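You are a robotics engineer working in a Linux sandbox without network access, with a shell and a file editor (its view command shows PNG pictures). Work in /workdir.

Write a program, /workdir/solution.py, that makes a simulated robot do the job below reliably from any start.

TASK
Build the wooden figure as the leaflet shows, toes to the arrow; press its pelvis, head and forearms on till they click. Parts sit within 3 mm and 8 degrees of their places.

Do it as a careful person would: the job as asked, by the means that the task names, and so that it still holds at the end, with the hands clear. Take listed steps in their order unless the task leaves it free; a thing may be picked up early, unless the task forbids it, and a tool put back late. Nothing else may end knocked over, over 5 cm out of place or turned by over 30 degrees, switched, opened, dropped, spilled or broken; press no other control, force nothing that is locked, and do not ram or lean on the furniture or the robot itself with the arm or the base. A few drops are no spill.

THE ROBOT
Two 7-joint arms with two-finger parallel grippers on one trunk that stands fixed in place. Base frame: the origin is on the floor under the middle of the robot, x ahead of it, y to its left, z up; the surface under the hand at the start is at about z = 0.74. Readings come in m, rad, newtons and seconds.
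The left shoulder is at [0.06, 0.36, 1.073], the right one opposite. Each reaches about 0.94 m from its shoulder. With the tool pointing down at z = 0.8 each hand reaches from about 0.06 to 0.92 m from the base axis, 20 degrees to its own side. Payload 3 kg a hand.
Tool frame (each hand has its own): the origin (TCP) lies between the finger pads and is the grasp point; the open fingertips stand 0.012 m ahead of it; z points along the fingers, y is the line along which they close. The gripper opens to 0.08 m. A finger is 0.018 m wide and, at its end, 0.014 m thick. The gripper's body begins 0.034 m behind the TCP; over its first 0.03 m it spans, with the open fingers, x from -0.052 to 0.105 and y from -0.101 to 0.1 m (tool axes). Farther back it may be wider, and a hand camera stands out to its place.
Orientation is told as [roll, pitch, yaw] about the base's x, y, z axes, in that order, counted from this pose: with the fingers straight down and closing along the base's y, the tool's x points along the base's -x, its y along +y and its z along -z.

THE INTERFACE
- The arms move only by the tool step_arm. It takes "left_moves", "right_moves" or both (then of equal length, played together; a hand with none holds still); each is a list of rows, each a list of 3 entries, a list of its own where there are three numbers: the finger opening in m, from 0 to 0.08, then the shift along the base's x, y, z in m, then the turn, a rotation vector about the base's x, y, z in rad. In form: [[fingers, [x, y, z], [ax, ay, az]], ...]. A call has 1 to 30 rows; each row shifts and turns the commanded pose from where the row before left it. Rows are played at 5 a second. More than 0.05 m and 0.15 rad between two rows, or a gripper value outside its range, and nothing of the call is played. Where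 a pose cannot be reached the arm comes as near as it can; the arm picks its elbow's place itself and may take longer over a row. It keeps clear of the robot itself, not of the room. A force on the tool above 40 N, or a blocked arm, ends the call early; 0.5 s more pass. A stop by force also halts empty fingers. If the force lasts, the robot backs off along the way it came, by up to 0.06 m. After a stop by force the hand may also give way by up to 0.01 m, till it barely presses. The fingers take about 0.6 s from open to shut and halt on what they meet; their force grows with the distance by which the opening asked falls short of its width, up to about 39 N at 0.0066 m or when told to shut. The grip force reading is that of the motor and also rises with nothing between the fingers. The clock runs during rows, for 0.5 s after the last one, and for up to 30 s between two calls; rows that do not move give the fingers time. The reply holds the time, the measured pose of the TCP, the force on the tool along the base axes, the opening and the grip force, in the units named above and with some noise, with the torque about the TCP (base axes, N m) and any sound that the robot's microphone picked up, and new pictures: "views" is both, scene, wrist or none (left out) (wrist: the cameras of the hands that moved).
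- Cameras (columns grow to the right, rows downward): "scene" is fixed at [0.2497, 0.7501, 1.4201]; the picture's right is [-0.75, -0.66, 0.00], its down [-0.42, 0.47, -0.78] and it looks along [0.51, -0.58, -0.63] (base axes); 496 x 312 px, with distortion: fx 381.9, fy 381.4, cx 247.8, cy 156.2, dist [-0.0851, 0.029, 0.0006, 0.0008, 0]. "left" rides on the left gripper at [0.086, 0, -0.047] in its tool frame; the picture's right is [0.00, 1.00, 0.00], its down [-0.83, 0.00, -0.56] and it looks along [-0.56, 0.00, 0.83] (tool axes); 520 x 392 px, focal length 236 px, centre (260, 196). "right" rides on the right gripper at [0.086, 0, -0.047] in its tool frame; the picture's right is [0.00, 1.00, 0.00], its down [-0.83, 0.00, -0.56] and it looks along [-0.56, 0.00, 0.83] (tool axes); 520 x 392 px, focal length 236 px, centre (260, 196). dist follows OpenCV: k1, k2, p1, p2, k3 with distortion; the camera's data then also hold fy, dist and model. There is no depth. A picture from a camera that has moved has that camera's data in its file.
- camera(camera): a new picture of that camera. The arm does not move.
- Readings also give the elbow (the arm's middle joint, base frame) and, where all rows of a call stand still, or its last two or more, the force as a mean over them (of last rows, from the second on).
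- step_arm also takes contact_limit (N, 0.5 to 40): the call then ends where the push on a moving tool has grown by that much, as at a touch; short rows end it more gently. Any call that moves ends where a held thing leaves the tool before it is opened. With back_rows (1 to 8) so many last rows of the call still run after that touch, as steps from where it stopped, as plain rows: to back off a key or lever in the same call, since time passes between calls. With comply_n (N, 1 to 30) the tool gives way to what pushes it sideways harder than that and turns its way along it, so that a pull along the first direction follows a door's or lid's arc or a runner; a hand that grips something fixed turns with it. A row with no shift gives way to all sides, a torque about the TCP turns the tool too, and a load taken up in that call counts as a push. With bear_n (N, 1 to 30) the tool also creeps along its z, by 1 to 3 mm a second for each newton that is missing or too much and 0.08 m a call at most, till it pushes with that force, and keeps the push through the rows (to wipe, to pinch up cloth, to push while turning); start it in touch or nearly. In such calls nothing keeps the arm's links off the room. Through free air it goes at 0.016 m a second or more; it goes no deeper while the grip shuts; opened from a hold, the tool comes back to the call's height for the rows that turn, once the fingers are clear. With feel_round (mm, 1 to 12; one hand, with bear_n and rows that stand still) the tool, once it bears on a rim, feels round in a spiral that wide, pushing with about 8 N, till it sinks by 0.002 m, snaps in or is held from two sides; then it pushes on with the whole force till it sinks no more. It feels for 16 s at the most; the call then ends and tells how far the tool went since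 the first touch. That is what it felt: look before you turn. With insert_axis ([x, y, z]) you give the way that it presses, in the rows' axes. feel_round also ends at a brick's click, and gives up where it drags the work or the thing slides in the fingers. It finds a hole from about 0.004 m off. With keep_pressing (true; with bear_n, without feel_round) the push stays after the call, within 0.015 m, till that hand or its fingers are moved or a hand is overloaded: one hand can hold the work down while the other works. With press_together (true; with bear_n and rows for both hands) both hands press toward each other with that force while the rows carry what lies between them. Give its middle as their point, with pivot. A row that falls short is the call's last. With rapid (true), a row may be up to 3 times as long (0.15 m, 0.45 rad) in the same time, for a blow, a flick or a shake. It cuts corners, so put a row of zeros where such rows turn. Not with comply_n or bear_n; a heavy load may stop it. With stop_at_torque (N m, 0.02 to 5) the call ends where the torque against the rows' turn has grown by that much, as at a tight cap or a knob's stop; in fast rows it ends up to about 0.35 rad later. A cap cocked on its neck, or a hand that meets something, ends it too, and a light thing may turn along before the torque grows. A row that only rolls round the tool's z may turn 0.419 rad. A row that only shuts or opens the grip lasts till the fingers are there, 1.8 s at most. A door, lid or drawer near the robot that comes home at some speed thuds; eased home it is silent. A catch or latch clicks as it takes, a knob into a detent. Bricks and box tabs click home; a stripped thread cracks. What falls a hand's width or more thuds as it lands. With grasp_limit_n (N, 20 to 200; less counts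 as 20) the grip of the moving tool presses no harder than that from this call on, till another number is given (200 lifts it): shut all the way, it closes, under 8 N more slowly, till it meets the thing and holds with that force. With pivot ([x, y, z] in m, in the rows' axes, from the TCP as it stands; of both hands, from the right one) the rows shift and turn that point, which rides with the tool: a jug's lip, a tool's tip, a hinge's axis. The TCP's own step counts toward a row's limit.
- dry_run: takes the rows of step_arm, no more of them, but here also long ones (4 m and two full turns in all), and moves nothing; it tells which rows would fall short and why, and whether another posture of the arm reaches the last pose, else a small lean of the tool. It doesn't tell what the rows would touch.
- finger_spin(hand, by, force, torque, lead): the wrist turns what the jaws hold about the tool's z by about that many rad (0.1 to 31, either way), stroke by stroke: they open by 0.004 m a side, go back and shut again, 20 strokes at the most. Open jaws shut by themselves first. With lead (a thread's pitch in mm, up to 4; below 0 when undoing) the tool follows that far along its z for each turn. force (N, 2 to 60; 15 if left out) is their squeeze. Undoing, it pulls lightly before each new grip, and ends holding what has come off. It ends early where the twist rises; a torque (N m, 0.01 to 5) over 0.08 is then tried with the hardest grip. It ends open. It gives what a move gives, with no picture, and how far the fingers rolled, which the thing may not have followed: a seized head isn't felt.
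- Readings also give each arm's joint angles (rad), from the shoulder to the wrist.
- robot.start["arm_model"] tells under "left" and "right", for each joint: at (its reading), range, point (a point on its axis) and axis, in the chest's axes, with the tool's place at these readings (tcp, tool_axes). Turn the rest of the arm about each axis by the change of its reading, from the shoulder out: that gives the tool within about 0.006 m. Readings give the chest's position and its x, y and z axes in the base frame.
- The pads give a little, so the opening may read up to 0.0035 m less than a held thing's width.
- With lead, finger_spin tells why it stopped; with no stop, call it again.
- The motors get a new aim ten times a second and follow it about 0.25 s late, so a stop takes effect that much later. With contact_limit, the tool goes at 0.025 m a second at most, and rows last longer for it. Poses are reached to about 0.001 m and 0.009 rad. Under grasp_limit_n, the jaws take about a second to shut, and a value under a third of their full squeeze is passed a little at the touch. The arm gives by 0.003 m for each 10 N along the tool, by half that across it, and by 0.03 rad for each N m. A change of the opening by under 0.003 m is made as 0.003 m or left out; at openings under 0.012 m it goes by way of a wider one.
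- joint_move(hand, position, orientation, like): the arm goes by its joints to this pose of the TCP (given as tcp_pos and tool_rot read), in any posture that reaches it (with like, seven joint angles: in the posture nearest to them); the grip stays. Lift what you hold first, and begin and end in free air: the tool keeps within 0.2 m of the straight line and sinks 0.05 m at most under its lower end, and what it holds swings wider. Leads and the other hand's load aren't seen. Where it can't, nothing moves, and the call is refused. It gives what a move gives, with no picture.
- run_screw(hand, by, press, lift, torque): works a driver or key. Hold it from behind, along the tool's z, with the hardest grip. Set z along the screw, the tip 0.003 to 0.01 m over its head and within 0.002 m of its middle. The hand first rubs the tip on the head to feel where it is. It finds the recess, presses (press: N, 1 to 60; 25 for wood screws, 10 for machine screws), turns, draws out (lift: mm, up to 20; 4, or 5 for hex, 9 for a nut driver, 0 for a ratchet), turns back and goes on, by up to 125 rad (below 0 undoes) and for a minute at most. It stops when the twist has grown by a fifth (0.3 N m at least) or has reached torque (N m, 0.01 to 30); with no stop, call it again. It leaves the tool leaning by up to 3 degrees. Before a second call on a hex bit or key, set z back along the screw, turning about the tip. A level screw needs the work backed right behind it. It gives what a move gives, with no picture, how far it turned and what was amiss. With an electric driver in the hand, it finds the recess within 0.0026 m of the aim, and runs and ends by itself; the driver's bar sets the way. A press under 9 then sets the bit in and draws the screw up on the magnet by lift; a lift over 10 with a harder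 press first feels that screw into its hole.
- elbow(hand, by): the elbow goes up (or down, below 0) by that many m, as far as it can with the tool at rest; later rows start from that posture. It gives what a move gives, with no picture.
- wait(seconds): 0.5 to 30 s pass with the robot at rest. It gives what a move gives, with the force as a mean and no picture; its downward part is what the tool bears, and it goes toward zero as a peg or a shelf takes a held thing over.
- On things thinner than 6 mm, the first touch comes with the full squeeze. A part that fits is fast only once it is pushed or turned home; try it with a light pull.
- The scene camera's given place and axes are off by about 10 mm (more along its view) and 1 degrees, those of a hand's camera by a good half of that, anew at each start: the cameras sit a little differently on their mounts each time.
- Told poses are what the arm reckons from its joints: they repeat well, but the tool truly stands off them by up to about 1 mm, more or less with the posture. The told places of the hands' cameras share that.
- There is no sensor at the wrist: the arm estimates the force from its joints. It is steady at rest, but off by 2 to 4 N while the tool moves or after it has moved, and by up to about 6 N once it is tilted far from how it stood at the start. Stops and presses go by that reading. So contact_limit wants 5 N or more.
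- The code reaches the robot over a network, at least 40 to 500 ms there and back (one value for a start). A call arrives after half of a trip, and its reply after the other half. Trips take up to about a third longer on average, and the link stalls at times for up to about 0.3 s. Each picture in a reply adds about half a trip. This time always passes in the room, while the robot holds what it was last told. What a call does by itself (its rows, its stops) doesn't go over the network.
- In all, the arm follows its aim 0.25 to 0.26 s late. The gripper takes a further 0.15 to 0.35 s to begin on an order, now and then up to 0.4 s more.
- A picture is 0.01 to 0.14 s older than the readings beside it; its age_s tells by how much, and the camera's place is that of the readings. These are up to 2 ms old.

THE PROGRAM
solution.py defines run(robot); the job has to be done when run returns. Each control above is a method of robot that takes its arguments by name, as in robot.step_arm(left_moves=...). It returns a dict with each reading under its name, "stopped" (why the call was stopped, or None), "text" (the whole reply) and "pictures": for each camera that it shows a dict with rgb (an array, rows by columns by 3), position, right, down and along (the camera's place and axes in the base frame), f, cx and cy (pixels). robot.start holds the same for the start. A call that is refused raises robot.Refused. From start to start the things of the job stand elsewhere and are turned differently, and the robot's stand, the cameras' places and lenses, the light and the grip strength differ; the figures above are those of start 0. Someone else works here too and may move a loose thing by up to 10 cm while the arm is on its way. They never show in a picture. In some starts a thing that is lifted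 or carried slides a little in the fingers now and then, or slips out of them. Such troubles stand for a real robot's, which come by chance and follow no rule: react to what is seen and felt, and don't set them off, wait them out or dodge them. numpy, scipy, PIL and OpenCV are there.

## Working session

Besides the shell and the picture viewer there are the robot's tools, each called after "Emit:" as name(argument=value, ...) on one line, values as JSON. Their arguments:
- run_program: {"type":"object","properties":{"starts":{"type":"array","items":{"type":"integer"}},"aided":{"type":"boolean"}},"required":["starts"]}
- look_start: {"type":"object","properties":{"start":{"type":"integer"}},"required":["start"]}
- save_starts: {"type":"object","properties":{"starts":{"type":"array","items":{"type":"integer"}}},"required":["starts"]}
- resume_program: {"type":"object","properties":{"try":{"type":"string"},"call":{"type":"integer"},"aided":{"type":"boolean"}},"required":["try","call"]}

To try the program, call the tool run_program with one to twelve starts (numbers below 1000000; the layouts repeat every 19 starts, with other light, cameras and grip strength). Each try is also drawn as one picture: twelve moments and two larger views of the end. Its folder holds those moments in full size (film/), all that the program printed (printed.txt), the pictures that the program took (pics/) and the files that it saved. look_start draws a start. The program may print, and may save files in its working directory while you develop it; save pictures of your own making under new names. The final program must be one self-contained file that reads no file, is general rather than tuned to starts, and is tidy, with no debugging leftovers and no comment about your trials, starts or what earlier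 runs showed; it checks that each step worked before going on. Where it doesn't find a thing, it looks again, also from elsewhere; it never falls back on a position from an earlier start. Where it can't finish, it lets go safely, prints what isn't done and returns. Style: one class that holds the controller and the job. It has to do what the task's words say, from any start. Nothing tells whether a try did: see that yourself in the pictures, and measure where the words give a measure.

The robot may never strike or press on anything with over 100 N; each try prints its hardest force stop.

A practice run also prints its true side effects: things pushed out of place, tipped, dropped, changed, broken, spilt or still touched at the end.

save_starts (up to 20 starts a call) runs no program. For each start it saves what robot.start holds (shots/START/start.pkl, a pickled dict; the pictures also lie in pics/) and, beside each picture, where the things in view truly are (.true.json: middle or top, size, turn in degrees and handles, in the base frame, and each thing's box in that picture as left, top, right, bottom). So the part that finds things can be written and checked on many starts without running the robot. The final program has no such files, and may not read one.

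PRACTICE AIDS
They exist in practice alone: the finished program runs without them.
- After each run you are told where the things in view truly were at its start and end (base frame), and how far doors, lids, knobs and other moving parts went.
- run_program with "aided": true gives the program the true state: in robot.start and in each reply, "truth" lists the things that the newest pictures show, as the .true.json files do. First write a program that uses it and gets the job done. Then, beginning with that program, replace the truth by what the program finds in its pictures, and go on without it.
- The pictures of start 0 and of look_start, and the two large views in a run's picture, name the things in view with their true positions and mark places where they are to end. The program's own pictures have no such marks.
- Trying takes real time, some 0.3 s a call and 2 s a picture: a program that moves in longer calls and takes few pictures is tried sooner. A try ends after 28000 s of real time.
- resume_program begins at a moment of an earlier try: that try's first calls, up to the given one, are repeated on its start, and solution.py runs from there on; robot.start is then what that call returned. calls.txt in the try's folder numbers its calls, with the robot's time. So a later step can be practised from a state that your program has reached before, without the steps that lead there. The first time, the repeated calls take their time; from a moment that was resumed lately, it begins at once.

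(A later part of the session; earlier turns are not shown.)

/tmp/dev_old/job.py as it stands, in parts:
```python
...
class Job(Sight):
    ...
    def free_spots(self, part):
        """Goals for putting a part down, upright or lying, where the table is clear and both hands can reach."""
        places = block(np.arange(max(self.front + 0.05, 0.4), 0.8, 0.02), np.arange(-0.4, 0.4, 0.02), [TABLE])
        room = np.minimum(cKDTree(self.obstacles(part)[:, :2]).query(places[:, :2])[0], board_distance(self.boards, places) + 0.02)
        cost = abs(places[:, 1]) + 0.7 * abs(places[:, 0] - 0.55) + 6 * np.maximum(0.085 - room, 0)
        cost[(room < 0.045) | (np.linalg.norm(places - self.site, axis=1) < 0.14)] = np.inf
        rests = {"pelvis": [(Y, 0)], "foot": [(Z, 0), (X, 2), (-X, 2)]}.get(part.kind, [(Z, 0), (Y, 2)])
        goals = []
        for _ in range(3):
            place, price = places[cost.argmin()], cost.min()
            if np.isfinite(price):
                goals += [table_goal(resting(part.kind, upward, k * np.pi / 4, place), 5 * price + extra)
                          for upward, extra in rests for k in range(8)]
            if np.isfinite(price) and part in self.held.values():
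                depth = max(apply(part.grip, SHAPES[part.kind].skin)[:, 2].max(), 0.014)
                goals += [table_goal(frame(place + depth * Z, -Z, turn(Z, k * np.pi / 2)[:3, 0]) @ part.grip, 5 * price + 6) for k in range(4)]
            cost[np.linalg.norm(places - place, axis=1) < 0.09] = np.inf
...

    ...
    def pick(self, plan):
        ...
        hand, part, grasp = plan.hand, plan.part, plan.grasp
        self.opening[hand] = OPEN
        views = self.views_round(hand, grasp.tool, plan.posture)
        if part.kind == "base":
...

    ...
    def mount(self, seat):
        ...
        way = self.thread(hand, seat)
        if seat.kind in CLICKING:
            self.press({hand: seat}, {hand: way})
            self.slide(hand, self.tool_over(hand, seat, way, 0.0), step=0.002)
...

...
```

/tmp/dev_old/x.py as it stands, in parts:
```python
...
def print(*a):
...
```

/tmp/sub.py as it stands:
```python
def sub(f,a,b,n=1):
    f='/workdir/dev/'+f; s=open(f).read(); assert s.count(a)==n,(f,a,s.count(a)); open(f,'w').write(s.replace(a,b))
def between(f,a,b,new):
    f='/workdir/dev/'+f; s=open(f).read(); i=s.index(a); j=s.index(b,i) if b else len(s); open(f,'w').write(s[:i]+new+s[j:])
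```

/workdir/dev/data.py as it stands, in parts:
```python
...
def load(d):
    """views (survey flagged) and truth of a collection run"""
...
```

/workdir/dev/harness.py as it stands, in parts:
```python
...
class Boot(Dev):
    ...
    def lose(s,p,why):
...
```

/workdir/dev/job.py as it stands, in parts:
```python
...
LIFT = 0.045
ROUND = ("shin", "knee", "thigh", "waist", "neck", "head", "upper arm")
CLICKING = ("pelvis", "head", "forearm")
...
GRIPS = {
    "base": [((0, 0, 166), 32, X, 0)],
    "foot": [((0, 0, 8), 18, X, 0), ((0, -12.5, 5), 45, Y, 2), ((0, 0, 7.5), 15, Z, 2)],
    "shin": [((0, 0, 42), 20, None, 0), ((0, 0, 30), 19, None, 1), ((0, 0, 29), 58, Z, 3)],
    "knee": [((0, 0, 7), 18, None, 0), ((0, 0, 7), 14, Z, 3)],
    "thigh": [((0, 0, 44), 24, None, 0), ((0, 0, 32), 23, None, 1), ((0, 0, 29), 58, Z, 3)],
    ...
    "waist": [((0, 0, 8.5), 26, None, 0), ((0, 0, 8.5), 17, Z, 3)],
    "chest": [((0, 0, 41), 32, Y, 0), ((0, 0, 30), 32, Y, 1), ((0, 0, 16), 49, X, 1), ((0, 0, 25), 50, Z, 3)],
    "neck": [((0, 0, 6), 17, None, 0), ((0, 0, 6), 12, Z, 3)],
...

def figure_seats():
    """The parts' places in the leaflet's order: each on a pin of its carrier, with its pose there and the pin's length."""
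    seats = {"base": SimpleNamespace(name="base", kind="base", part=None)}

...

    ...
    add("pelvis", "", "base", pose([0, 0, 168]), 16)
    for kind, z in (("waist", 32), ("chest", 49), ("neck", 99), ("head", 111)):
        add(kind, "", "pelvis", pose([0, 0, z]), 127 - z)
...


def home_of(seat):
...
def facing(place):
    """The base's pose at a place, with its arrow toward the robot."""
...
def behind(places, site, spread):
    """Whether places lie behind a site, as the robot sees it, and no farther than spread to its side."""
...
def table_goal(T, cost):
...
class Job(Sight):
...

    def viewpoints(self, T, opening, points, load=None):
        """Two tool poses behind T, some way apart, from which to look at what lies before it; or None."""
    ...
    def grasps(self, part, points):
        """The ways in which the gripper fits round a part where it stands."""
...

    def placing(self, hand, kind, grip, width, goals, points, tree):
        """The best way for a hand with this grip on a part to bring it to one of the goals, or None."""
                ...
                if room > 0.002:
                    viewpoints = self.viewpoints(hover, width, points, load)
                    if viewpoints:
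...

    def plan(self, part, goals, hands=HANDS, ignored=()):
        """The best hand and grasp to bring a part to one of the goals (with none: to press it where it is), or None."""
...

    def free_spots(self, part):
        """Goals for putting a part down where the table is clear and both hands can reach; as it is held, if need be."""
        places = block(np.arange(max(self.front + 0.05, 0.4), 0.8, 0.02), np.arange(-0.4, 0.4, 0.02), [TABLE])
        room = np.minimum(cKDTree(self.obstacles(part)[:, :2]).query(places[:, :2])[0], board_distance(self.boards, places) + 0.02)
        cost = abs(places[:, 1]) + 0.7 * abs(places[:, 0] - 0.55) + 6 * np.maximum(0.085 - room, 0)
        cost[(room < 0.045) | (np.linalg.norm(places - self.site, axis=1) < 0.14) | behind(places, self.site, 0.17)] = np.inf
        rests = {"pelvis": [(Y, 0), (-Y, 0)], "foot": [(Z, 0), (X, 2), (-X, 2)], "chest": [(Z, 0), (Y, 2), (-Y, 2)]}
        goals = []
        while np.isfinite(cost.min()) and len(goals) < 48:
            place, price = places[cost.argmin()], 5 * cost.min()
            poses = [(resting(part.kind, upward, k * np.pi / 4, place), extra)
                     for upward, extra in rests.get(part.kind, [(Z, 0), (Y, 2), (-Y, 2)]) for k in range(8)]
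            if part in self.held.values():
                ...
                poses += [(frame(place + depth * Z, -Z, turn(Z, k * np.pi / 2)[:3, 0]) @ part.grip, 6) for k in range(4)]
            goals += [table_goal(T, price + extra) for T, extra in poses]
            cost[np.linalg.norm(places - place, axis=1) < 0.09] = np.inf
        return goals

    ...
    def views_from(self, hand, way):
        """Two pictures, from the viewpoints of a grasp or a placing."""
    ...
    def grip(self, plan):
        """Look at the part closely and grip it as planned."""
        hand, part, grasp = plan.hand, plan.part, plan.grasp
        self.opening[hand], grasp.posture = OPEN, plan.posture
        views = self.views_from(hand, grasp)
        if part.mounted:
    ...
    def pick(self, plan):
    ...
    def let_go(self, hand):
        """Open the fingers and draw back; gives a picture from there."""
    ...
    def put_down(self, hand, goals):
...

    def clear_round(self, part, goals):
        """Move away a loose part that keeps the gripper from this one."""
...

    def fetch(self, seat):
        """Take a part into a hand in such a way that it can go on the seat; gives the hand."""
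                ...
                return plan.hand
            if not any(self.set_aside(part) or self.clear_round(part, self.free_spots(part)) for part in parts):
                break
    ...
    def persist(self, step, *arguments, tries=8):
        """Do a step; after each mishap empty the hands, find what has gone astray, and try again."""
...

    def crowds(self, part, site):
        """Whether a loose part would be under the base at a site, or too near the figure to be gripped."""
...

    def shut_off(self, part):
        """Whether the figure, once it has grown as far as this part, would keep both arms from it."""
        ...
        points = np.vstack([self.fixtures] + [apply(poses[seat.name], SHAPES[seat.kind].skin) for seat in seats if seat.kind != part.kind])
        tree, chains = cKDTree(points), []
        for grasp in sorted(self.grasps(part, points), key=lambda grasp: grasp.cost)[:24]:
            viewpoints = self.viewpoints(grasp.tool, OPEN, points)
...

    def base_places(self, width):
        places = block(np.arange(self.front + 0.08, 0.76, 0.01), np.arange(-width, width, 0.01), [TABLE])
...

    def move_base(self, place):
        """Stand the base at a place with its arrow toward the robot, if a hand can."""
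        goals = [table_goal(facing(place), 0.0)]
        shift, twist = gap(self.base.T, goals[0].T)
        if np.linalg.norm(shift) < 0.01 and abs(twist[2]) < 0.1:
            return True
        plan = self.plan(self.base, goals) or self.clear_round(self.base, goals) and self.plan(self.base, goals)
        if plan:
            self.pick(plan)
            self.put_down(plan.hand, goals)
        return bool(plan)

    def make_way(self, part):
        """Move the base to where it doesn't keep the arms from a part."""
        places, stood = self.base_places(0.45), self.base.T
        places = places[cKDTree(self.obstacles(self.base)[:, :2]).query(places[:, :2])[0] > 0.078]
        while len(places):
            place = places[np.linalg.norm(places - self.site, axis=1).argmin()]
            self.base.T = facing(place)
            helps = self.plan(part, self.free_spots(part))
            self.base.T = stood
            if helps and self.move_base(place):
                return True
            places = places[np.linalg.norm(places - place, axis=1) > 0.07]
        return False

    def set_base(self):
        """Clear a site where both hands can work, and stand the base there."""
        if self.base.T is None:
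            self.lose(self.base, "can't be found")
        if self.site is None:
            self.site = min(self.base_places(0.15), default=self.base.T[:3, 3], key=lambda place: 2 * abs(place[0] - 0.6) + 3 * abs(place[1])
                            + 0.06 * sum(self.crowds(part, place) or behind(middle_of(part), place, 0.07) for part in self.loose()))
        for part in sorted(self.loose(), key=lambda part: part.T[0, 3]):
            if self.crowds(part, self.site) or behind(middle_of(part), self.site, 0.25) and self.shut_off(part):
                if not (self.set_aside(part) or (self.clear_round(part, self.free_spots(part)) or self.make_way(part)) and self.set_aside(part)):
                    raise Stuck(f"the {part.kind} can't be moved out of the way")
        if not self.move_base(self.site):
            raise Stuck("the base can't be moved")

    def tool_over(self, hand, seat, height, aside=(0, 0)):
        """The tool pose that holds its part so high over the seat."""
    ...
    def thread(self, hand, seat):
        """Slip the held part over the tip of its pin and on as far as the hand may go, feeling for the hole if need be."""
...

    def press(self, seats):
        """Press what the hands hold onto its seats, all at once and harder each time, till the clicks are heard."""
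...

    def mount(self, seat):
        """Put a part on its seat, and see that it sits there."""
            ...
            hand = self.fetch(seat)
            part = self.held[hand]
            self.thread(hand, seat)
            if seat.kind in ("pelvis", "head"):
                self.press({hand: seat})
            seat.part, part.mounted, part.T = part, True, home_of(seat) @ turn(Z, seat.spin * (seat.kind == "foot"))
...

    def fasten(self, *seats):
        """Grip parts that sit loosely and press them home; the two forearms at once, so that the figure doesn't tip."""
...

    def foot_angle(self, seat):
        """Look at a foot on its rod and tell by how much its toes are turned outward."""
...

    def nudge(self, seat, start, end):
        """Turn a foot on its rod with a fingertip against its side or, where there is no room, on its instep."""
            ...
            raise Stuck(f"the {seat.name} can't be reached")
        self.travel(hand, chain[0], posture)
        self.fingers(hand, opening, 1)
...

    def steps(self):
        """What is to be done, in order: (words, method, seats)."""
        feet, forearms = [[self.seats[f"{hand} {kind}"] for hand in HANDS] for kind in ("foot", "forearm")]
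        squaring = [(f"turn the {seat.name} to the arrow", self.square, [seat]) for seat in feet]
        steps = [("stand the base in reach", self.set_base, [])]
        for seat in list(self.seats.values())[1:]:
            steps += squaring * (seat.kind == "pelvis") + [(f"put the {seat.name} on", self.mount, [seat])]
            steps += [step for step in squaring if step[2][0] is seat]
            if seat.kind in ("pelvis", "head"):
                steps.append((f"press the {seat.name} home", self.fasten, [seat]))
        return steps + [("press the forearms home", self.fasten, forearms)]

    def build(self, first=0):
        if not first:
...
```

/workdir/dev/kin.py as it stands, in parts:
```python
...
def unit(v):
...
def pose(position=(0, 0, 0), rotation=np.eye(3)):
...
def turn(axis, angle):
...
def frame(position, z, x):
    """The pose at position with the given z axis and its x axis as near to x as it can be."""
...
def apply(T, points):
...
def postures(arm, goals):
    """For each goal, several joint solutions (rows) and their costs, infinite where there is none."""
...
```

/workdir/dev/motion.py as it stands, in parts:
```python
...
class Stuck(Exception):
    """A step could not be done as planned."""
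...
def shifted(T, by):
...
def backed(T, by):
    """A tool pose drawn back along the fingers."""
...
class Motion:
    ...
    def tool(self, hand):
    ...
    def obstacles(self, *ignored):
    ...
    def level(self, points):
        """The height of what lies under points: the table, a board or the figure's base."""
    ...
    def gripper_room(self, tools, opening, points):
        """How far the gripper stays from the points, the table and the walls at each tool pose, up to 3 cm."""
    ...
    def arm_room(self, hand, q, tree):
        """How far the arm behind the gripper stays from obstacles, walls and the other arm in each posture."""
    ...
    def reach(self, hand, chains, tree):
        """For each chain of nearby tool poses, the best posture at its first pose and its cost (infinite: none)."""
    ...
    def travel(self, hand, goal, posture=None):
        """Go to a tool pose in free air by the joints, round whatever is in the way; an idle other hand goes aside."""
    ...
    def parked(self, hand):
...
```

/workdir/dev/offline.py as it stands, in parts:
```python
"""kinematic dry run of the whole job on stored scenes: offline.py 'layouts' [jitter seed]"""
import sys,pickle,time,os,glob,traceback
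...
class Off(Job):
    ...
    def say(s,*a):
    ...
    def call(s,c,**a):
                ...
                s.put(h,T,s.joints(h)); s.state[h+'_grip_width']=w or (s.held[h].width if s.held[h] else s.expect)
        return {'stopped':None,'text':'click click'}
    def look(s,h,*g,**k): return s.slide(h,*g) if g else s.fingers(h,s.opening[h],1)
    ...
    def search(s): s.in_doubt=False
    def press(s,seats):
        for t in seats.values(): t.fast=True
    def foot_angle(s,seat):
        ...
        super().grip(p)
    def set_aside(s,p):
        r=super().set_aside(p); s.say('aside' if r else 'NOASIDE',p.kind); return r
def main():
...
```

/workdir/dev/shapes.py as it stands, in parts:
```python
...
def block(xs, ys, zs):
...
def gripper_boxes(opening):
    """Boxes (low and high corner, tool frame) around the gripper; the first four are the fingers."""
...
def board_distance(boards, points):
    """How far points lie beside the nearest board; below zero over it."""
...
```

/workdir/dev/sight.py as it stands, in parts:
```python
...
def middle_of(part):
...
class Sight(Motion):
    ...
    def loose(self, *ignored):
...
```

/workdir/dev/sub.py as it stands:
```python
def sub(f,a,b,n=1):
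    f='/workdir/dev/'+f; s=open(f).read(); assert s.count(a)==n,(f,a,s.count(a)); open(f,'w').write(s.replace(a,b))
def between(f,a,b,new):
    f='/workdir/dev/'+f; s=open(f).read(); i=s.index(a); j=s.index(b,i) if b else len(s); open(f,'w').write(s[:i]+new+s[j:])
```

View /workdir/v/a.png

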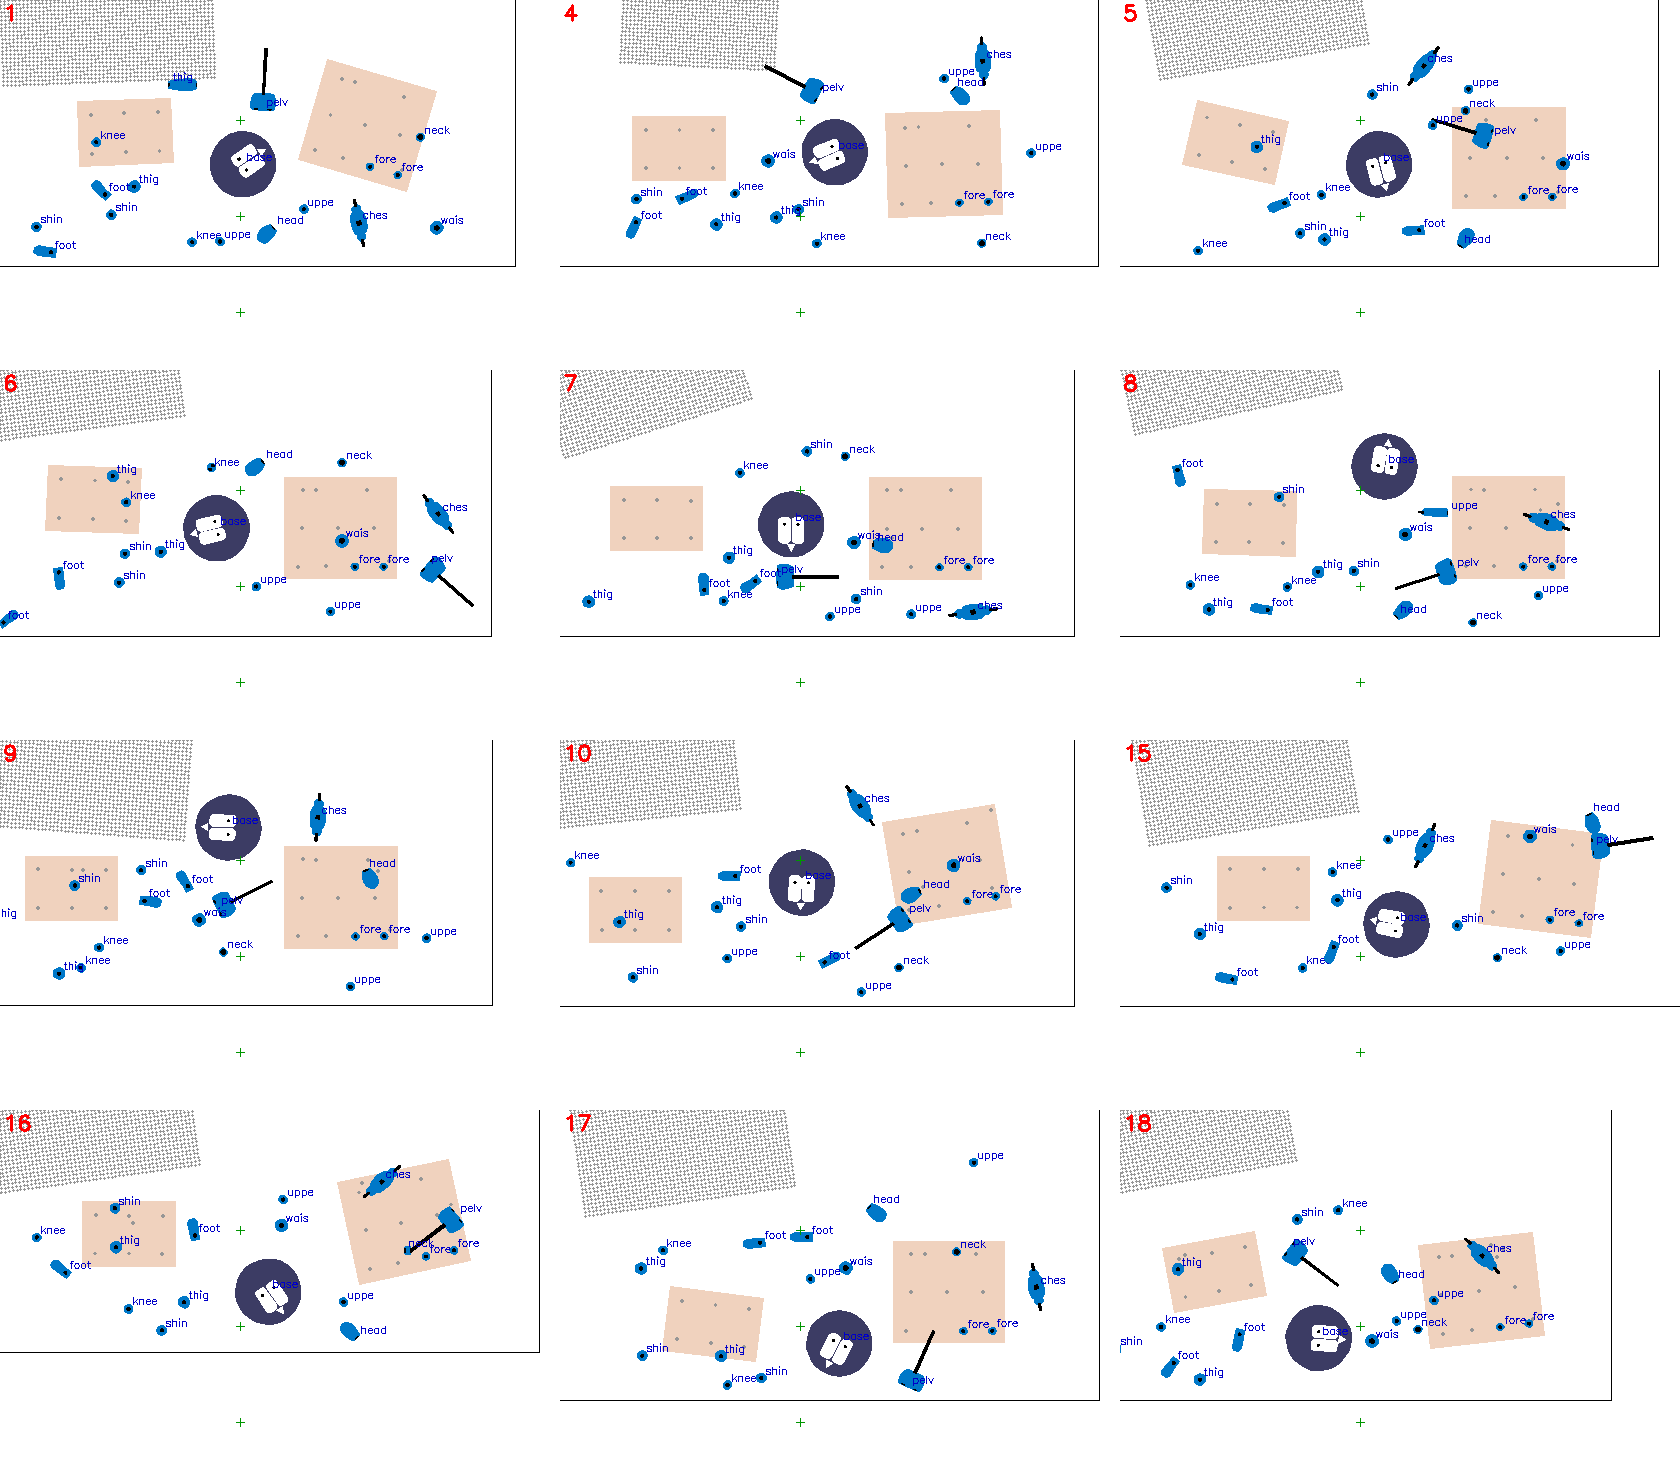

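```bash
cd /workdir/dev; export OPENBLAS_NUM_THREADS=1; python3 - <<'E'
from sub import *
sub('job.py','"base": [((0, 0, 166), 32, X, 0)],','"base": [((0, 0, 166), 32, X, 0), ((14, 0, 170), 4, Y, 3), ((-14, 0, 170), 4, Y, 3)],')
sub('job.py','(("waist", 32), ("chest", 49), ("neck", 99), ("head", 111))','(("waist", 31.6), ("chest", 48.6), ("neck", 100), ("head", 112.5))')
between('job.py','    def free_spots(self','        rests = {','''    def free_spots(self, part):
        """Goals for putting a part down where there is room and the hands can reach; as it is held, if need be."""
        places = block(np.arange(max(self.front + 0.04, 0.4), 0.8, 0.015), np.arange(-0.48, 0.48, 0.015), [TABLE])
        places[:, 2], points = self.level(places), self.obstacles(part)
        size = np.linalg.norm(SHAPES[part.kind].skin - SHAPES[part.kind].middle, axis=1).max() if part.kind in ("pelvis", "chest") else 0.02
        low = np.minimum(cKDTree(points[:, :2]).query(places[:, :2])[0], abs(board_distance(self.boards, places)))
        room = cKDTree(points[points[:, 2] > BOARD + 0.0085][:, :2]).query(places[:, :2])[0]
        cost = abs(places[:, 1]) + 0.7 * abs(places[:, 0] - 0.55) + 5 * np.maximum(0.08 - room, 0) + 5 * np.maximum(size + 0.01 - low, 0)
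        cost[(low < 0.02) | (room < 0.04) | (np.linalg.norm(places - self.site, axis=1) < 0.13) | behind(places, self.site, 0.17)] = np.inf
''')
sub('job.py','''            goals += [table_goal(T, price + extra) for T, extra in poses]
            cost[np.linalg.norm(places - place, axis=1) < 0.09] = np.inf
''','''            goals += [table_goal(T, price + extra) for T, extra in poses if self.lies_free(part.kind, T, tree)]
            cost[np.linalg.norm(places - place, axis=1) < 0.07] = np.inf
''')
sub('job.py','''        goals = []
        while np.isfinite(cost.min()) and len(goals) < 48:''','''        goals, tree = [], cKDTree(points)
        while np.isfinite(cost.min()) and len(goals) < 72:''')
sub('job.py','''    def free_spots(self, part):''','''    def lies_free(self, kind, T, tree):
        """Whether a part at this pose would rest on one level, well on the table and clear of everything."""
        skin = apply(T, SHAPES[kind].skin[::3])
        return tree.query(skin)[0].min() > 0.008 and np.ptp(self.level(skin)) == 0 and skin[:, 0].min() > self.front + 0.015

    def free_spots(self, part):''')
between('job.py','    def move_base(self','    def tool_over(self','''    def move_base(self, place):
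        """Stand the base at a place with its arrow toward the robot, in two goes if need be; tells whether it stands so."""
        goals = [table_goal(facing(place) @ turn(Z, yaw), 4 * abs(yaw) + 2 * bool(yaw)) for yaw in np.radians(np.arange(-180, 180, 30))]
        for _ in range(4):
            shift, twist = gap(self.base.T, facing(place))
            if np.linalg.norm(shift) < 0.012 and abs(twist[2]) < 0.12:
                return True
            plan = self.plan(self.base, goals) or self.clear_round(self.base, goals) and self.plan(self.base, goals)
            if not plan:
                break
            self.pick(plan)
            self.put_down(plan.hand, goals)
        return False

    def remove(self, part):
        """Set a part aside, and first what keeps the gripper from it; tells whether that was possible."""
        return self.set_aside(part) or self.clear_round(part, self.free_spots(part)) and self.set_aside(part)

    def set_base(self):
        """Clear a site where both hands can work and stand the base there; fetch forward what the figure would shut off."""
        if self.base.T is None:
            self.lose(self.base, "can't be found")
        self.site, places = self.base.T[:3, 3], self.base_places(0.15)
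        middles = {part.number: middle_of(part) for part in self.loose()}
        cost = 2 * abs(places[:, 0] - 0.6) + 3 * abs(places[:, 1]) + 0.05 * (np.linalg.norm(places - self.site, axis=1) > 0.011)
        cost += 0.08 * sum(self.crowds(part, places) for part in self.loose())
        while np.isfinite(cost.min()):
            self.site = places[cost.argmin()]
            stuck = [part for part in self.loose() if self.crowds(part, self.site) and not self.remove(part)]
            stuck = [part for part in stuck if not self.remove(part) and self.crowds(part, self.site, 0.012)]
            if not stuck and self.move_base(self.site):
                break
            cost[np.linalg.norm(places - self.site, axis=1) < 0.025] = np.inf
            for part in stuck:
                cost[self.crowds(part, places, 0.012)] = np.inf
        self.site = self.base.T[:3, 3]
        for part in sorted(self.loose(), key=lambda part: part.T[0, 3]):
            if self.crowds(part, self.site) or behind(middle_of(part), self.site, 0.3) and self.shut_off(part):
                self.remove(part)

''')
between('job.py','    def crowds(self','    def shut_off(self','''    def crowds(self, part, sites, room=None):
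        """Whether a loose part would be under the base at each site, or too near the figure to be gripped."""
        if room is None:
            room = 0.018 if part.kind in ROUND and abs(part.T[2, 2]) > 0.95 else 0.03
        return cKDTree(apply(part.T, SHAPES[part.kind].skin)[:, :2]).query(sites[..., :2])[0] < 0.068 + room

''')
sub('job.py',"        middles = {part.number: middle_of(part) for part in self.loose()}\n","")
between('job.py','    def press(self','    def mount(self','''    def press(self, hand, seat):
        """Press the held part home, harder each time, till its click has been heard."""
        rows = [[0.0, list(-0.0006 * home_of(seat)[:3, 2]), [0, 0, 0]]] * 14
        for force in (12, 22, 32):
            yielding = {"comply_n": 2} if seat.kind != "forearm" else {}
            self.call("step_arm", **{hand + "_moves": rows}, contact_limit=force, **yielding)
            seat.fast = self.clicks > 0
            if seat.fast:
                return

''')
sub('job.py','''            if seat.kind in ("pelvis", "head"):
                self.press({hand: seat})''','''            if seat.kind in CLICKING:
                self.press(hand, seat)''')
sub('job.py','''            part = self.held[hand]
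            self.thread(hand, seat)''','''            part, self.clicks = self.held[hand], 0
            self.thread(hand, seat)''')
between('job.py','    def fasten(self','    def foot_angle(self','''    def fasten(self, seat):
        """Grip a part that has not clicked yet and press it home."""
        if not seat.fast:
            plan = self.plan(seat.part, None)
            if not plan:
                raise Stuck(f"the {seat.name} can't be reached")
            self.grip(plan)
            self.press(plan.hand, seat)
            self.let_go(plan.hand)
        if not seat.fast:
            raise Stuck(f"the {seat.name} doesn't click")

''')
between('job.py','    def steps(self','    def build(self','''    def steps(self):
        """What is to be done, in order: (words, method, seats)."""
        squaring = [(f"turn the {hand} foot to the arrow", self.square, [self.seats[hand + " foot"]]) for hand in HANDS]
        steps = [("stand the base in reach", self.set_base, [])]
        for seat in list(self.seats.values())[1:]:
            steps += squaring * (seat.kind == "pelvis") + [(f"put the {seat.name} on", self.mount, [seat])]
            steps += [step for step in squaring if step[2][0] is seat]
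            steps += [(f"press the {seat.name} home", self.fasten, [seat])] * (seat.kind in CLICKING)
        return steps

''')
sub('offline.py','''    def press(s,seats):
        for t in seats.values(): t.fast=True''','''    def press(s,hand,seat): seat.fast=True''')
sub('offline.py',"'text':'click click'","'text':''")
sub('offline.py',"s.say('aside' if r else 'NOASIDE',p.kind)","s.say('+' if r else 'NO',p.kind)")
sub('offline.py',"    def set_aside(s,p):","""    def put_down(s,h,g):
        if s.held[h] is s.base: s.say('B')
        super().put_down(h,g)
    def set_aside(s,p):""")
E
cat > offall.sh <<'E'
#!/bin/bash
export OPENBLAS_NUM_THREADS=1; cd /workdir/dev
L=${1:-list(range(19))}
timeout 560 python3 offline.py "($L)[0::2]" $2 > /tmp/o0 2>&1 & timeout 560 python3 offline.py "($L)[1::2]" $2 > /tmp/o1 2>&1; wait; cat /tmp/o0 /tmp/o1 | sort -n | cut -c1-260
E
chmod +x offall.sh; ./offall.sh
```

```text
0 ok 428 33s site[0.6 0. ] + pelvis; + foot; B; + upper arm
1 FAIL put the right thigh on 182 14s site[0.66 0.  ] B; NO pelvis; NO thigh; NO thigh; !! no thigh can be taken; NO thigh; !! no thigh can be taken
2 ok 386 24s site[0.64 0.  ] B
3 ok 418 27s site[0.6 0. ] + pelvis; B; + neck
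4 FAIL put the pelvis on 244 25s site[0.63 0.  ] + shin; + thigh; B; NO pelvis; NO pelvis; !! no pelvis can be taken; NO pelvis; !! no pelvis can be taken
5 FAIL turn the left foot to the arrow 77 9s site[ 0.6  -0.01] + foot; B; + shin; NO chest; !! the left foot can't be reached; !! the left foot can't be reached
6 FAIL put the left forearm on 388 31s site[0.6 0. ] + upper arm; B; + head; !! there is no free way; !! there is no free way
7 FAIL turn the right foot to the arrow 102 12s site[ 0.62 -0.02] + pelvis; B; NO neck; NO shin; !! the right foot can't be reached; !! the right foot can't be reached
8 FAIL turn the left foot to the arrow 77 7s site[0.67 0.  ] + shin; B; B; !! the left foot can't be reached; !! the left foot can't be reached
9 FAIL stand the base in reach 38 3s site[0.59 0.  ] + neck; B; !! there is no free way; B; B; !! there is no free way
10 FAIL put the right knee on 160 13s site[0.6 0. ] + foot; B; NO chest; !! no knee can be taken; !! no knee can be taken
11 FAIL put the chest on 279 29s site[0.6 0. ] B; + foot; NO upper arm; NO chest; NO chest; + knee; NO upper arm; NO chest; NO chest; !! no chest can be taken; NO chest; !! no chest can be taken
12 FAIL put the chest on 312 34s site[0.6 0. ] + neck; + thigh; B; + shin; NO chest; NO foot; + thigh; NO chest; !! no chest can be taken; NO chest; !! no chest can be taken
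13 ok 430 29s site[0.63 0.  ] + waist; + foot; B; + pelvis
14 ok 422 25s site[ 0.6  -0.03] + foot; B; + neck; + pelvis
15 FAIL put the left upper arm on 375 34s site[0.6 0. ] + foot; B; + upper arm; + pelvis; !! there is no free way; !! there is no free way
16 FAIL put the chest on 286 24s site[0.62 0.  ] B; + waist; + upper arm; NO chest; NO chest; !! no chest can be taken; NO chest; !! no chest can be taken
17 FAIL put the right foot on 52 5s site[0.6 0. ] B; NO foot; NO foot; !! no foot can be taken; NO foot; !! no foot can be taken
18 FAIL turn the right foot to the arrow 108 9s site[0.59 0.  ] + waist; + upper arm; B; !! the right foot can't be reached; !! the right foot can't be reached
```

```bash
cd /workdir/dev; export OPENBLAS_NUM_THREADS=1; cat > diag.py <<'E'
"""diag.py LAYOUT KIND [nth]: at the nth failed set_aside of that kind, tell where the candidates die"""
from offline import *
job.fit=lambda k,T,*a,**kw:(T,1,100)
def explain(o,p):
    print('base',o.base.T[:2,3],'front',o.front,p.kind,middle_of(p),p.T[:3,2],[(q.kind,(1000*(middle_of(q)-middle_of(p))[:2]).round()) for q in o.loose(p) if np.linalg.norm(middle_of(q)-middle_of(p))<0.1])
    pts=o.obstacles(p); tree=cKDTree(pts); G=o.grasps(p,pts); spots=o.free_spots(p); print('grasps',len(G),'w/o others',len(o.grasps(p,o.fixtures)),'spots',len(spots))
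    rows=[]
    for g in G:
        vp=o.viewpoints(g.tool,OPEN,o.obstacles()); r=[]
        for h in HANDS:
            q,c=postures(o.arms[h],g.tool[None]); ok=np.isfinite(c[0]); st='ik'
            if ok.any():
                room=o.arm_room(h,q[0][ok],tree).max(); st=f'room{1000*room:.0f}'
                if room>0.005:
                    st='novp' if not vp else 'vpik' if not np.isfinite(postures(o.arms[h],vp[0][None])[1]).any() else 'vproom' if not np.isfinite(o.reach(h,[vp[:1]],tree)[1][0]) else 'chain' if not np.isfinite(o.reach(h,[vp+[g.tool]],tree)[1][0]) else 'lift' if not np.isfinite(o.reach(h,[vp+[g.tool,shifted(g.tool,LIFT*Z)]],tree)[1][0]) else 'OK' if o.placing(h,p.kind,g.grip,g.width,spots,pts,tree) else 'noplace'
            r.append(st)
        if r!=['ik','ik']: rows.append(f'w{g.width} z{g.tool[:3,2]} x{g.tool[:3,0]} {r}')
    print(*rows[:: max(1,len(rows)//7)],len(rows),sep='\n')
if __name__=='__main__':
    o=Off(pickle.load(open(f'/workdir/scenes/{sys.argv[1]}.pkl','rb')),False); o.persist=lambda step,*a:Job.persist(o,step,*a,tries=1)
    def sa(p):
        r=Off.set_aside(o,p)
        if not r and p.kind==sys.argv[2]: explain(o,p); sys.exit()
        return r
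    o.set_aside=sa; o.build()
E
for a in "1 thigh" "4 pelvis" "5 chest" "7 neck" "11 chest" "16 chest" "17 foot"; do echo "== $a"; python3 diag.py $a 2>&1 | tail -12 | cut -c1-200; done
```

```text
== 1 thigh
base [0.66 0.  ] front 0.49400000000000027 thigh [0.87 0.12 0.75] [-0.   -0.99  0.1 ] []
grasps 0 w/o others 0 spots 92
0
== 4 pelvis
base [0.63 0.  ] front 0.49400000000000027 pelvis [ 0.86 -0.03  0.76] [ 0.46  0.88 -0.09] []
grasps 9 w/o others 9 spots 75
w0.052 z[ 0.38  0.67 -0.64] x[0.26 0.59 0.77] ['ik', 'noplace']
1
== 5 chest
base [ 0.6  -0.01] front 0.49400000000000027 chest [ 0.91 -0.13  0.77] [ 0. -0.  1.] []
grasps 11 w/o others 12 spots 72
0
== 7 neck
base [ 0.62 -0.02] front 0.49400000000000027 neck [ 0.87 -0.09  0.75] [0. 0. 1.] [('shin', array([10., 80.]))]
grasps 22 w/o others 35 spots 72
0
== 11 chest
base [0.6 0. ] front 0.49400000000000027 chest [ 0.93 -0.12  0.77] [-0.  0.  1.] []
grasps 7 w/o others 7 spots 75
0
== 16 chest
base [0.62 0.  ] front 0.5440000000000003 chest [ 0.9  -0.3   0.78] [-0. -0.  1.] []
grasps 12 w/o others 12 spots 92
w0.032 z[ 0.37 -0.44 -0.82] x[-0.53  0.62 -0.57] ['ik', 'vpik']
1
== 17 foot
base [0.6 0. ] front 0.44400000000000023 foot [ 0.79 -0.01  0.75] [-0. -0.  1.] [('foot', array([-13.,  99.])), ('upper arm', array([-87., -16.]))]
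grasps 1 w/o others 8 spots 90
0
```

```bash
cd /workdir/dev; export OPENBLAS_NUM_THREADS=1; python3 - <<'E'
from sub import *
sub('job.py','''"chest": [((0, 0, 41), 32, Y, 0), ((0, 0, 30), 32, Y, 1), ((0, 0, 16), 49, X, 1), ((0, 0, 25), 50, Z, 3)],''',
'''"chest": [((0, 0, 41), 32, Y, 0), ((0, 0, 30), 32, Y, 1), ((0, 0, 16), 49, X, 1), ((0, 0, 25), 50, Z, 3),
              ((14, 0, 44), 31, Y, 3), ((-14, 0, 44), 31, Y, 3)],''')
between('job.py','    def viewpoints(self','    def placing(self','''    def viewpoints(self, hand, T, opening, points, load=None):
        """Two tool poses behind T, some way apart, from which to look at what lies before it; or None."""
        poses = np.array([T @ pose([0, aside, -0.06]) for aside in (0, 0.04, -0.04, 0.06, -0.06)])
        free = self.gripper_room(poses, opening, points) > 0.005
        if load:
            tree, skin = load
            free &= [tree.query(apply(T, skin), distance_upper_bound=0.02)[0].min() > 0.008 for T in poses]
        stretch = np.linalg.norm(poses[:, :3, 3] - 0.21 * T[:3, 2] - self.arms[hand]["points"][1], axis=1)
        pairs = [[a, b] for a, b in ((1, 2), (3, 0), (4, 0)) if free[[0, a, b]].all()]
        return list(poses[min(pairs, key=lambda pair: max(*stretch[pair], 0.73))]) if pairs else None

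    def grasps(self, part, points):
        """The ways in which the gripper fits round a part where it stands."""
        points, grasps = np.vstack([points, apply(part.T, SHAPES[part.kind].skin)]), []
        for point, width, line, cost in GRIPS[part.kind]:
            point, width = apply(part.T, np.array(point) / 1000), width / 1000
            if line is not None:
                lines = [part.T[:3, :3] @ line * side for side in (1, -1)]
            elif abs(part.T[2, 2]) > 0.95:
                lines = [unit(np.cross(part.T[:3, 2], turn(Z, k * np.pi / 6)[:3, 0])) for k in range(12)]
            else:
                lines = [unit(np.cross(part.T[:3, 2], Z)) * side for side in (1, -1)]
            lines = [unit(line * [1, 1, 0.3]) if abs(line[2]) < 0.15 else line for line in lines if abs(line[2]) < 0.45]
            tilts = [15, 27, 39, 51, 63] + [75, 90] * (part.mounted and part is not self.base)
            for line, tilt in itertools.product(lines, np.radians([0] + tilts + [-tilt for tilt in tilts])):
                T = frame(point, line[2] * line - Z, np.cross(Z, line)) @ turn(Y, tilt)
                for spare in (0.016, 0.008):
                    tips = apply(T, np.vstack([block(*box.T) for box in gripper_boxes(width + spare)[:4]]))
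                    rise = max((self.level(tips) + 0.0012 - tips[:, 2]).max(), 0)
                    tool = shifted(T, rise * Z)
                    if rise > 0.0105 or rise * abs(np.sin(tilt)) > 0.0065:
                        continue
                    room = self.gripper_room([backed(tool, by) for by in (0, 0.02, 0.045)], width + spare, points).min()
                    if room > 0.002:
                        lean = np.arccos(np.clip(-tool[:3, 2] @ part.T[:3, 2], -1, 1)) if part.mounted else abs(tilt)
                        grasps.append(SimpleNamespace(tool=tool, grip=inv(tool) @ part.T, width=width, opening=width + spare,
                                                      cost=cost + lean + 30 * rise + 60 * (0.016 - spare) + 100 * max(0.006 - room, 0)))
                        break
        return grasps

''')
sub('job.py','self.viewpoints(hover, width, points, load)','self.viewpoints(hand, hover, width, points, load)')
between('job.py','    def plan(self','    def lies_free(self','''    def reachable(self, hand, grasps, points, tree):
        """Those grasps that a hand can look at, take and go on with, the best first, with viewpoints and posture."""
        shoulder = self.arms[hand]["points"][1]
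        ways = [SimpleNamespace(grasp=grasp, hand=hand, viewpoints=self.viewpoints(hand, grasp.tool, OPEN, points))
                for grasp in grasps if np.linalg.norm(backed(grasp.tool, 0.21)[:3, 3] - shoulder) < 0.81]
        ways = [way for way in ways if way.viewpoints]
        if ways:
            for way, posture, cost in zip(ways, *self.reach(hand, [w.viewpoints + [w.grasp.tool, w.grasp.after] for w in ways], tree)):
                way.posture, way.cost = posture, cost + way.grasp.cost - HANDS[hand] * way.grasp.tool[1, 3]
        return sorted((way for way in ways if np.isfinite(way.cost)), key=lambda way: way.cost)

    def plan(self, part, goals, ignored=()):
        """The best hand and grasp to bring a part to one of the goals (with none: to press it where it is), or None."""
        points, around = self.obstacles(part, *ignored), self.obstacles(*ignored)
        tree, best, grasps = cKDTree(points), None, self.grasps(part, points)
        for grasp in grasps:
            grasp.after = shifted(grasp.tool, -0.008 * part.T[:3, 2] if goals is None else LIFT * Z)
        grasps = [grasp for grasp in grasps if self.gripper_room([grasp.after], grasp.width, points)[0] > 0.001]
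        onward = {}
        for way in sorted((way for hand in HANDS for way in self.reachable(hand, grasps, around, tree)), key=lambda way: way.cost):
            if best and way.cost + 0.2 >= best.cost:
                break
            key = (way.hand, *np.round(way.grasp.grip[:3, 2 * (part.kind in ROUND):] * 300).ravel())
            if key not in onward:
                onward[key] = SimpleNamespace(cost=0.0) if goals is None else self.placing(
                    way.hand, part.kind, way.grasp.grip, way.grasp.width, goals, points, tree)
            if onward[key] and (not best or way.cost + onward[key].cost < best.cost):
                best, way.part, way.cost = way, part, way.cost + onward[key].cost
        return best

''')
between('job.py','        rests = {','        goals, tree = [], cKDTree','''        rests = [(np.array(upward, float), extra) for upward, extra in RESTS.get(part.kind, [(Z, 0), (Y, 2), (-Y, 2)])]
        if all(upward @ part.T[2, :3] < 0.99 for upward, _ in rests):
            rests.append((part.T[2, :3], 3))
''')
sub('job.py','for upward, extra in rests.get(part.kind, [(Z, 0), (Y, 2), (-Y, 2)]) for k in range(8)]','for upward, extra in rests for k in range(8)]')
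sub('job.py','''

def figure_seats():''','''# The ways of their own that may point up when parts are put down, with costs; the others stand or lie on any side.
RESTS = {"pelvis": [((0, 1, -0.11), 0), ((0, -1, -0.11), 0)], "foot": [(Z, 0), (X, 2), (-X, 2)]}


def figure_seats():''')
sub('job.py','''        self.opening[hand], grasp.posture = OPEN, plan.posture
        views = self.views_from(hand, grasp)''','''        self.opening[hand] = OPEN
        views = self.views_from(hand, plan)''')
between('job.py','    def clear_round(self','    def fetch(self','''    def clear_round(self, part, works):
        """Move away a loose part near this one without which something works; tells whether there was one."""
        near = sorted(self.loose(part), key=lambda p: np.linalg.norm(middle_of(p) - middle_of(part)))[:4]
        return any(works(blockers) and any(self.set_aside(blocker) for blocker in blockers) for blockers in [[p] for p in near] + [near])

    def uncover(self, part, goals):
        return self.clear_round(part, lambda blockers: self.plan(part, goals, blockers))

''')
sub('job.py','self.clear_round(part, self.free_spots(part)) for part in parts','self.uncover(part, self.free_spots(part)) for part in parts')
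sub('job.py','self.clear_round(self.base, goals)','self.uncover(self.base, goals)')
sub('job.py','self.clear_round(part, self.free_spots(part)) and','self.uncover(part, self.free_spots(part)) and')
between('job.py','        tree, chains = cKDTree(points), []\n        for grasp in sorted','    def base_places','''        grasps = self.grasps(part, points)
        for grasp in grasps:
            grasp.after = shifted(grasp.tool, LIFT * Z)
        return not any(len(self.reachable(hand, grasps, points, cKDTree(points))) > 1 for hand in HANDS)

''')
between('job.py','    def nudge(self','        self.travel(hand, chain[0], posture)','''    def stroke(self, seat, start, end, ignored=()):
        """The best way to turn a foot with a fingertip against its side or, where there is no room, on its instep; or None."""
        points, side, way = self.obstacles(seat.part, *ignored), seat.side, np.sign(start - end)
        tree, choices = cKDTree(points), []
        for on_top, opening, tilt, flip in itertools.product((False, True), (0.03, 0.06), (0.3, 0.5), (1, -1)):
            reach = opening / 2 + 0.007
            place = [side * reach, -0.022, 0.0101] if on_top else [side * way * (reach + 0.017), -0.028, 0.0025 + 0.009 * np.sin(tilt)]
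            touch = backed(frame(place, [0, np.sin(tilt), -np.cos(tilt)], flip * Y), 0.012)
            angles = np.linspace(start, end - 0.35 * way, 4) if on_top else np.linspace(start + 0.2 * way, end, 4)
            arc = [home_of(seat) @ turn(Z, side * angle) @ touch for angle in angles]
            chain = [backed(arc[0], 0.05), *arc, backed(arc[-1], 0.05)]
            room = self.gripper_room(chain, opening, points).min()
            for hand in HANDS if room > 0.002 else ():
                (posture,), (cost,) = self.reach(hand, [chain], tree)
                choices.append((cost + 9 * on_top + 0.5 * self.parked(hand) - 50 * room, hand, posture, chain, opening, on_top))
        return min((choice for choice in choices if np.isfinite(choice[0])), key=lambda choice: choice[0], default=None)

    def nudge(self, seat, start, end):
        """Turn a foot on its rod from one angle to another."""
        while not (stroke := self.stroke(seat, start, end)):
            if not self.clear_round(self.base, lambda blockers: self.stroke(seat, start, end, blockers)):
                raise Stuck(f"the {seat.name} can't be reached")
        (_, hand, posture, chain, opening, on_top), side, way = stroke, seat.side, np.sign(start - end)
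''')
sub('job.py','(np.linalg.norm(places - self.site, axis=1) < 0.13) |','(np.linalg.norm(places - self.site, axis=1) < 0.16) |')
sub('diag.py',"vp=o.viewpoints(g.tool,OPEN,o.obstacles()); r=[]\n        for h in HANDS:\n","r=[]\n        for h in HANDS:\n            vp=o.viewpoints(h,g.tool,OPEN,o.obstacles())\n")
E
./offall.sh
```

```text
0 ok 412 50s site[0.6 0. ] + pelvis; + foot; B
1 FAIL put the right thigh on 181 25s site[0.66 0.  ] B; NO pelvis; NO thigh; NO thigh; !! no thigh can be taken; NO thigh; !! no thigh can be taken
2 ok 383 33s site[0.64 0.  ] B
3 ok 398 36s site[0.6 0. ] + pelvis; B
4 FAIL put the pelvis on 241 36s site[0.63 0.  ] + shin; + thigh; B; NO pelvis; NO pelvis; !! no pelvis can be taken; NO pelvis; !! no pelvis can be taken
5 FAIL put the chest on 300 43s site[ 0.6  -0.01] + foot; B; NO chest; + thigh; + pelvis; NO chest; !! no chest can be taken; NO chest; !! no chest can be taken
6 FAIL stand the base in reach 39 11s site[0.6 0. ] + upper arm; B; !! there is no free way; !! there is no free way
7 FAIL put the right shin on 145 31s site[ 0.62 -0.02] + pelvis; B; NO shin; + shin; NO shin; !! no shin can be taken; NO shin; !! no shin can be taken
8 FAIL stand the base in reach 38 8s site[0.67 0.  ] + shin; B; !! there is no free way; B; B; !! there is no free way
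9 FAIL put the head on 300 32s site[0.59 0.  ] + neck; B; NO head; NO head; !! no head can be taken; NO head; !! no head can be taken
10 FAIL put the right knee on 157 20s site[0.6 0. ] + foot; B; NO chest; !! no knee can be taken; !! no knee can be taken
11 FAIL stand the base in reach 25 6s site[0.6 0. ] B; !! there is no free way; !! there is no free way
12 ok 426 50s site[0.6 0. ] + neck; + thigh; B; NO foot; + thigh
13 ok 413 40s site[0.63 0.  ] + waist; + foot; B
14 ok 408 38s site[ 0.6  -0.03] + foot; B; + pelvis
15 ok 410 42s site[0.6 0. ] + foot; B; + pelvis
16 ok 379 41s site[0.62 0.  ] B
17 ok 381 41s site[0.6 0. ] B
18 ok 441 55s site[0.59 0.  ] + waist; + upper arm; B; + upper arm; + head
```

```bash
cd /workdir/dev; export OPENBLAS_NUM_THREADS=1; cat > /tmp/a.sh <<'E'
for a in "$@"; do echo "== $a"; python3 diag.py $a 2>&1 | tail -12 | cut -c1-170; done
E
bash /tmp/a.sh "1 thigh" "1 pelvis" "4 pelvis"  "5 chest" > /tmp/o0 & bash /tmp/a.sh "7 shin" "9 head" "10 chest" "12 foot" > /tmp/o1; wait; cat /tmp/o0 /tmp/o1; python3 -c "
from offline import *
o=Off(pickle.load(open('/workdir/scenes/1.pkl','rb')),False); a=o.arms['left']; print(a['range'].T,a['points'],a['tool'][:3,3])"
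```

```text
== 1 thigh
base [0.66 0.  ] front 0.49400000000000027 thigh [0.87 0.12 0.75] [-0.   -0.99  0.1 ] []
grasps 0 w/o others 0 spots 92
0
== 1 pelvis
base [0.66 0.  ] front 0.49400000000000027 pelvis [ 0.84 -0.05  0.76] [ 0.99 -0.06 -0.1 ] []
grasps 14 w/o others 16 spots 76
w0.052 z[ 0.45 -0.03 -0.89] x[ 0.89 -0.04  0.45] ['ik', 'room-8']
1
== 4 pelvis
base [0.63 0.  ] front 0.49400000000000027 pelvis [ 0.86 -0.03  0.76] [ 0.46  0.88 -0.09] []
grasps 11 w/o others 11 spots 76
0
== 5 chest
base [ 0.6  -0.01] front 0.49400000000000027 chest [ 0.91 -0.13  0.77] [ 0. -0.  1.] []
grasps 33 w/o others 36 spots 72
0
== 7 shin
base [ 0.62 -0.02] front 0.49400000000000027 shin [ 0.88 -0.01  0.77] [-0.  0.  1.] [('neck', array([-10., -80.]))]
grasps 198 w/o others 200 spots 82
w0.02 z[ 0.67  0.39 -0.63] x[0.54 0.31 0.78] ['ik', 'room-14']
1
== 9 head
base [0.59 0.  ] front 0.4960000000000003 head [ 0.76 -0.27  0.76] [-0.9  -0.44  0.02] []
grasps 4 w/o others 4 spots 72
0
== 10 chest
base [0.6 0. ] front 0.49400000000000027 chest [ 0.91 -0.13  0.77] [-0.  0.  1.] []
grasps 36 w/o others 36 spots 91
0
== 12 foot
base [0.6 0. ] front 0.49400000000000027 foot [0.64 0.23 0.75] [-0.  0.  1.] [('knee', array([-45.,  67.])), ('thigh', array([ -4., -69.]))]
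grasps 0 w/o others 18 spots 72
0
[[-2.86 -1.73 -2.86  0.1  -2.86 -0.58 -3.65]
 [ 2.86  1.73  2.86  3.04  2.86  3.12  2.08]] [[0.06 0.36 1.07]
 [0.06 0.36 1.07]
 [0.01 0.37 1.38]
 [0.09 0.35 1.4 ]
 [0.45 0.29 1.27]
 [0.45 0.29 1.27]
 [0.54 0.28 1.16]] [0.54 0.28 1.06]
```

```bash
cd /workdir/dev; export OPENBLAS_NUM_THREADS=1; python3 - <<'E'
from offline import *
for n in range(19):
    sc=pickle.load(open(f'/workdir/scenes/{n}.pkl','rb')); r=[]
    for k,T in zip(STOCK,sc['T']):
        if T is None: continue
        m=apply(T,SHAPES[k].middle); d=m-[0.06,0.36*np.sign(m[1]),1.073]
        if np.hypot(*d[:2])>0.84: r.append(f'{k} {np.hypot(*d[:2]):.3f}/{np.linalg.norm(d):.3f} ({m[0]:.2f},{m[1]:.2f})')
    print(n,f"front {sc['front']:.2f}",'; '.join(r))
E
```

```text
0 front 0.49 base 0.882/0.938 (0.88,0.03)
1 front 0.49 thigh 0.849/0.908 (0.87,0.12)
2 front 0.30 
3 front 0.30 
4 front 0.49 pelvis 0.868/0.924 (0.86,-0.03); chest 0.863/0.915 (0.92,-0.38)
5 front 0.49 chest 0.883/0.934 (0.91,-0.13); shin 0.861/0.912 (0.85,-0.03)
6 front 0.49 head 0.853/0.911 (0.85,-0.03); knee 0.843/0.903 (0.85,0.06)
7 front 0.49 neck 0.853/0.913 (0.87,-0.09); shin 0.890/0.940 (0.88,-0.01)
8 front 0.49 base 0.847/0.906 (0.85,-0.05)
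9 front 0.50 base 0.875/0.932 (0.87,0.02); chest 0.852/0.904 (0.89,-0.16)
10 front 0.49 chest 0.885/0.935 (0.91,-0.13)
11 front 0.49 chest 0.902/0.952 (0.93,-0.12); upper arm 0.855/0.909 (0.85,-0.04)
12 front 0.49 chest 0.862/0.914 (0.86,-0.04); shin 0.850/0.902 (0.84,0.03)
13 front 0.34 
14 front 0.39 
15 front 0.49 
16 front 0.54 chest 0.843/0.893 (0.90,-0.30); upper arm 0.848/0.902 (0.86,-0.09)
17 front 0.44 upper arm 0.880/0.933 (0.94,-0.36)
18 front 0.44 knee 0.842/0.903 (0.84,0.05)
```

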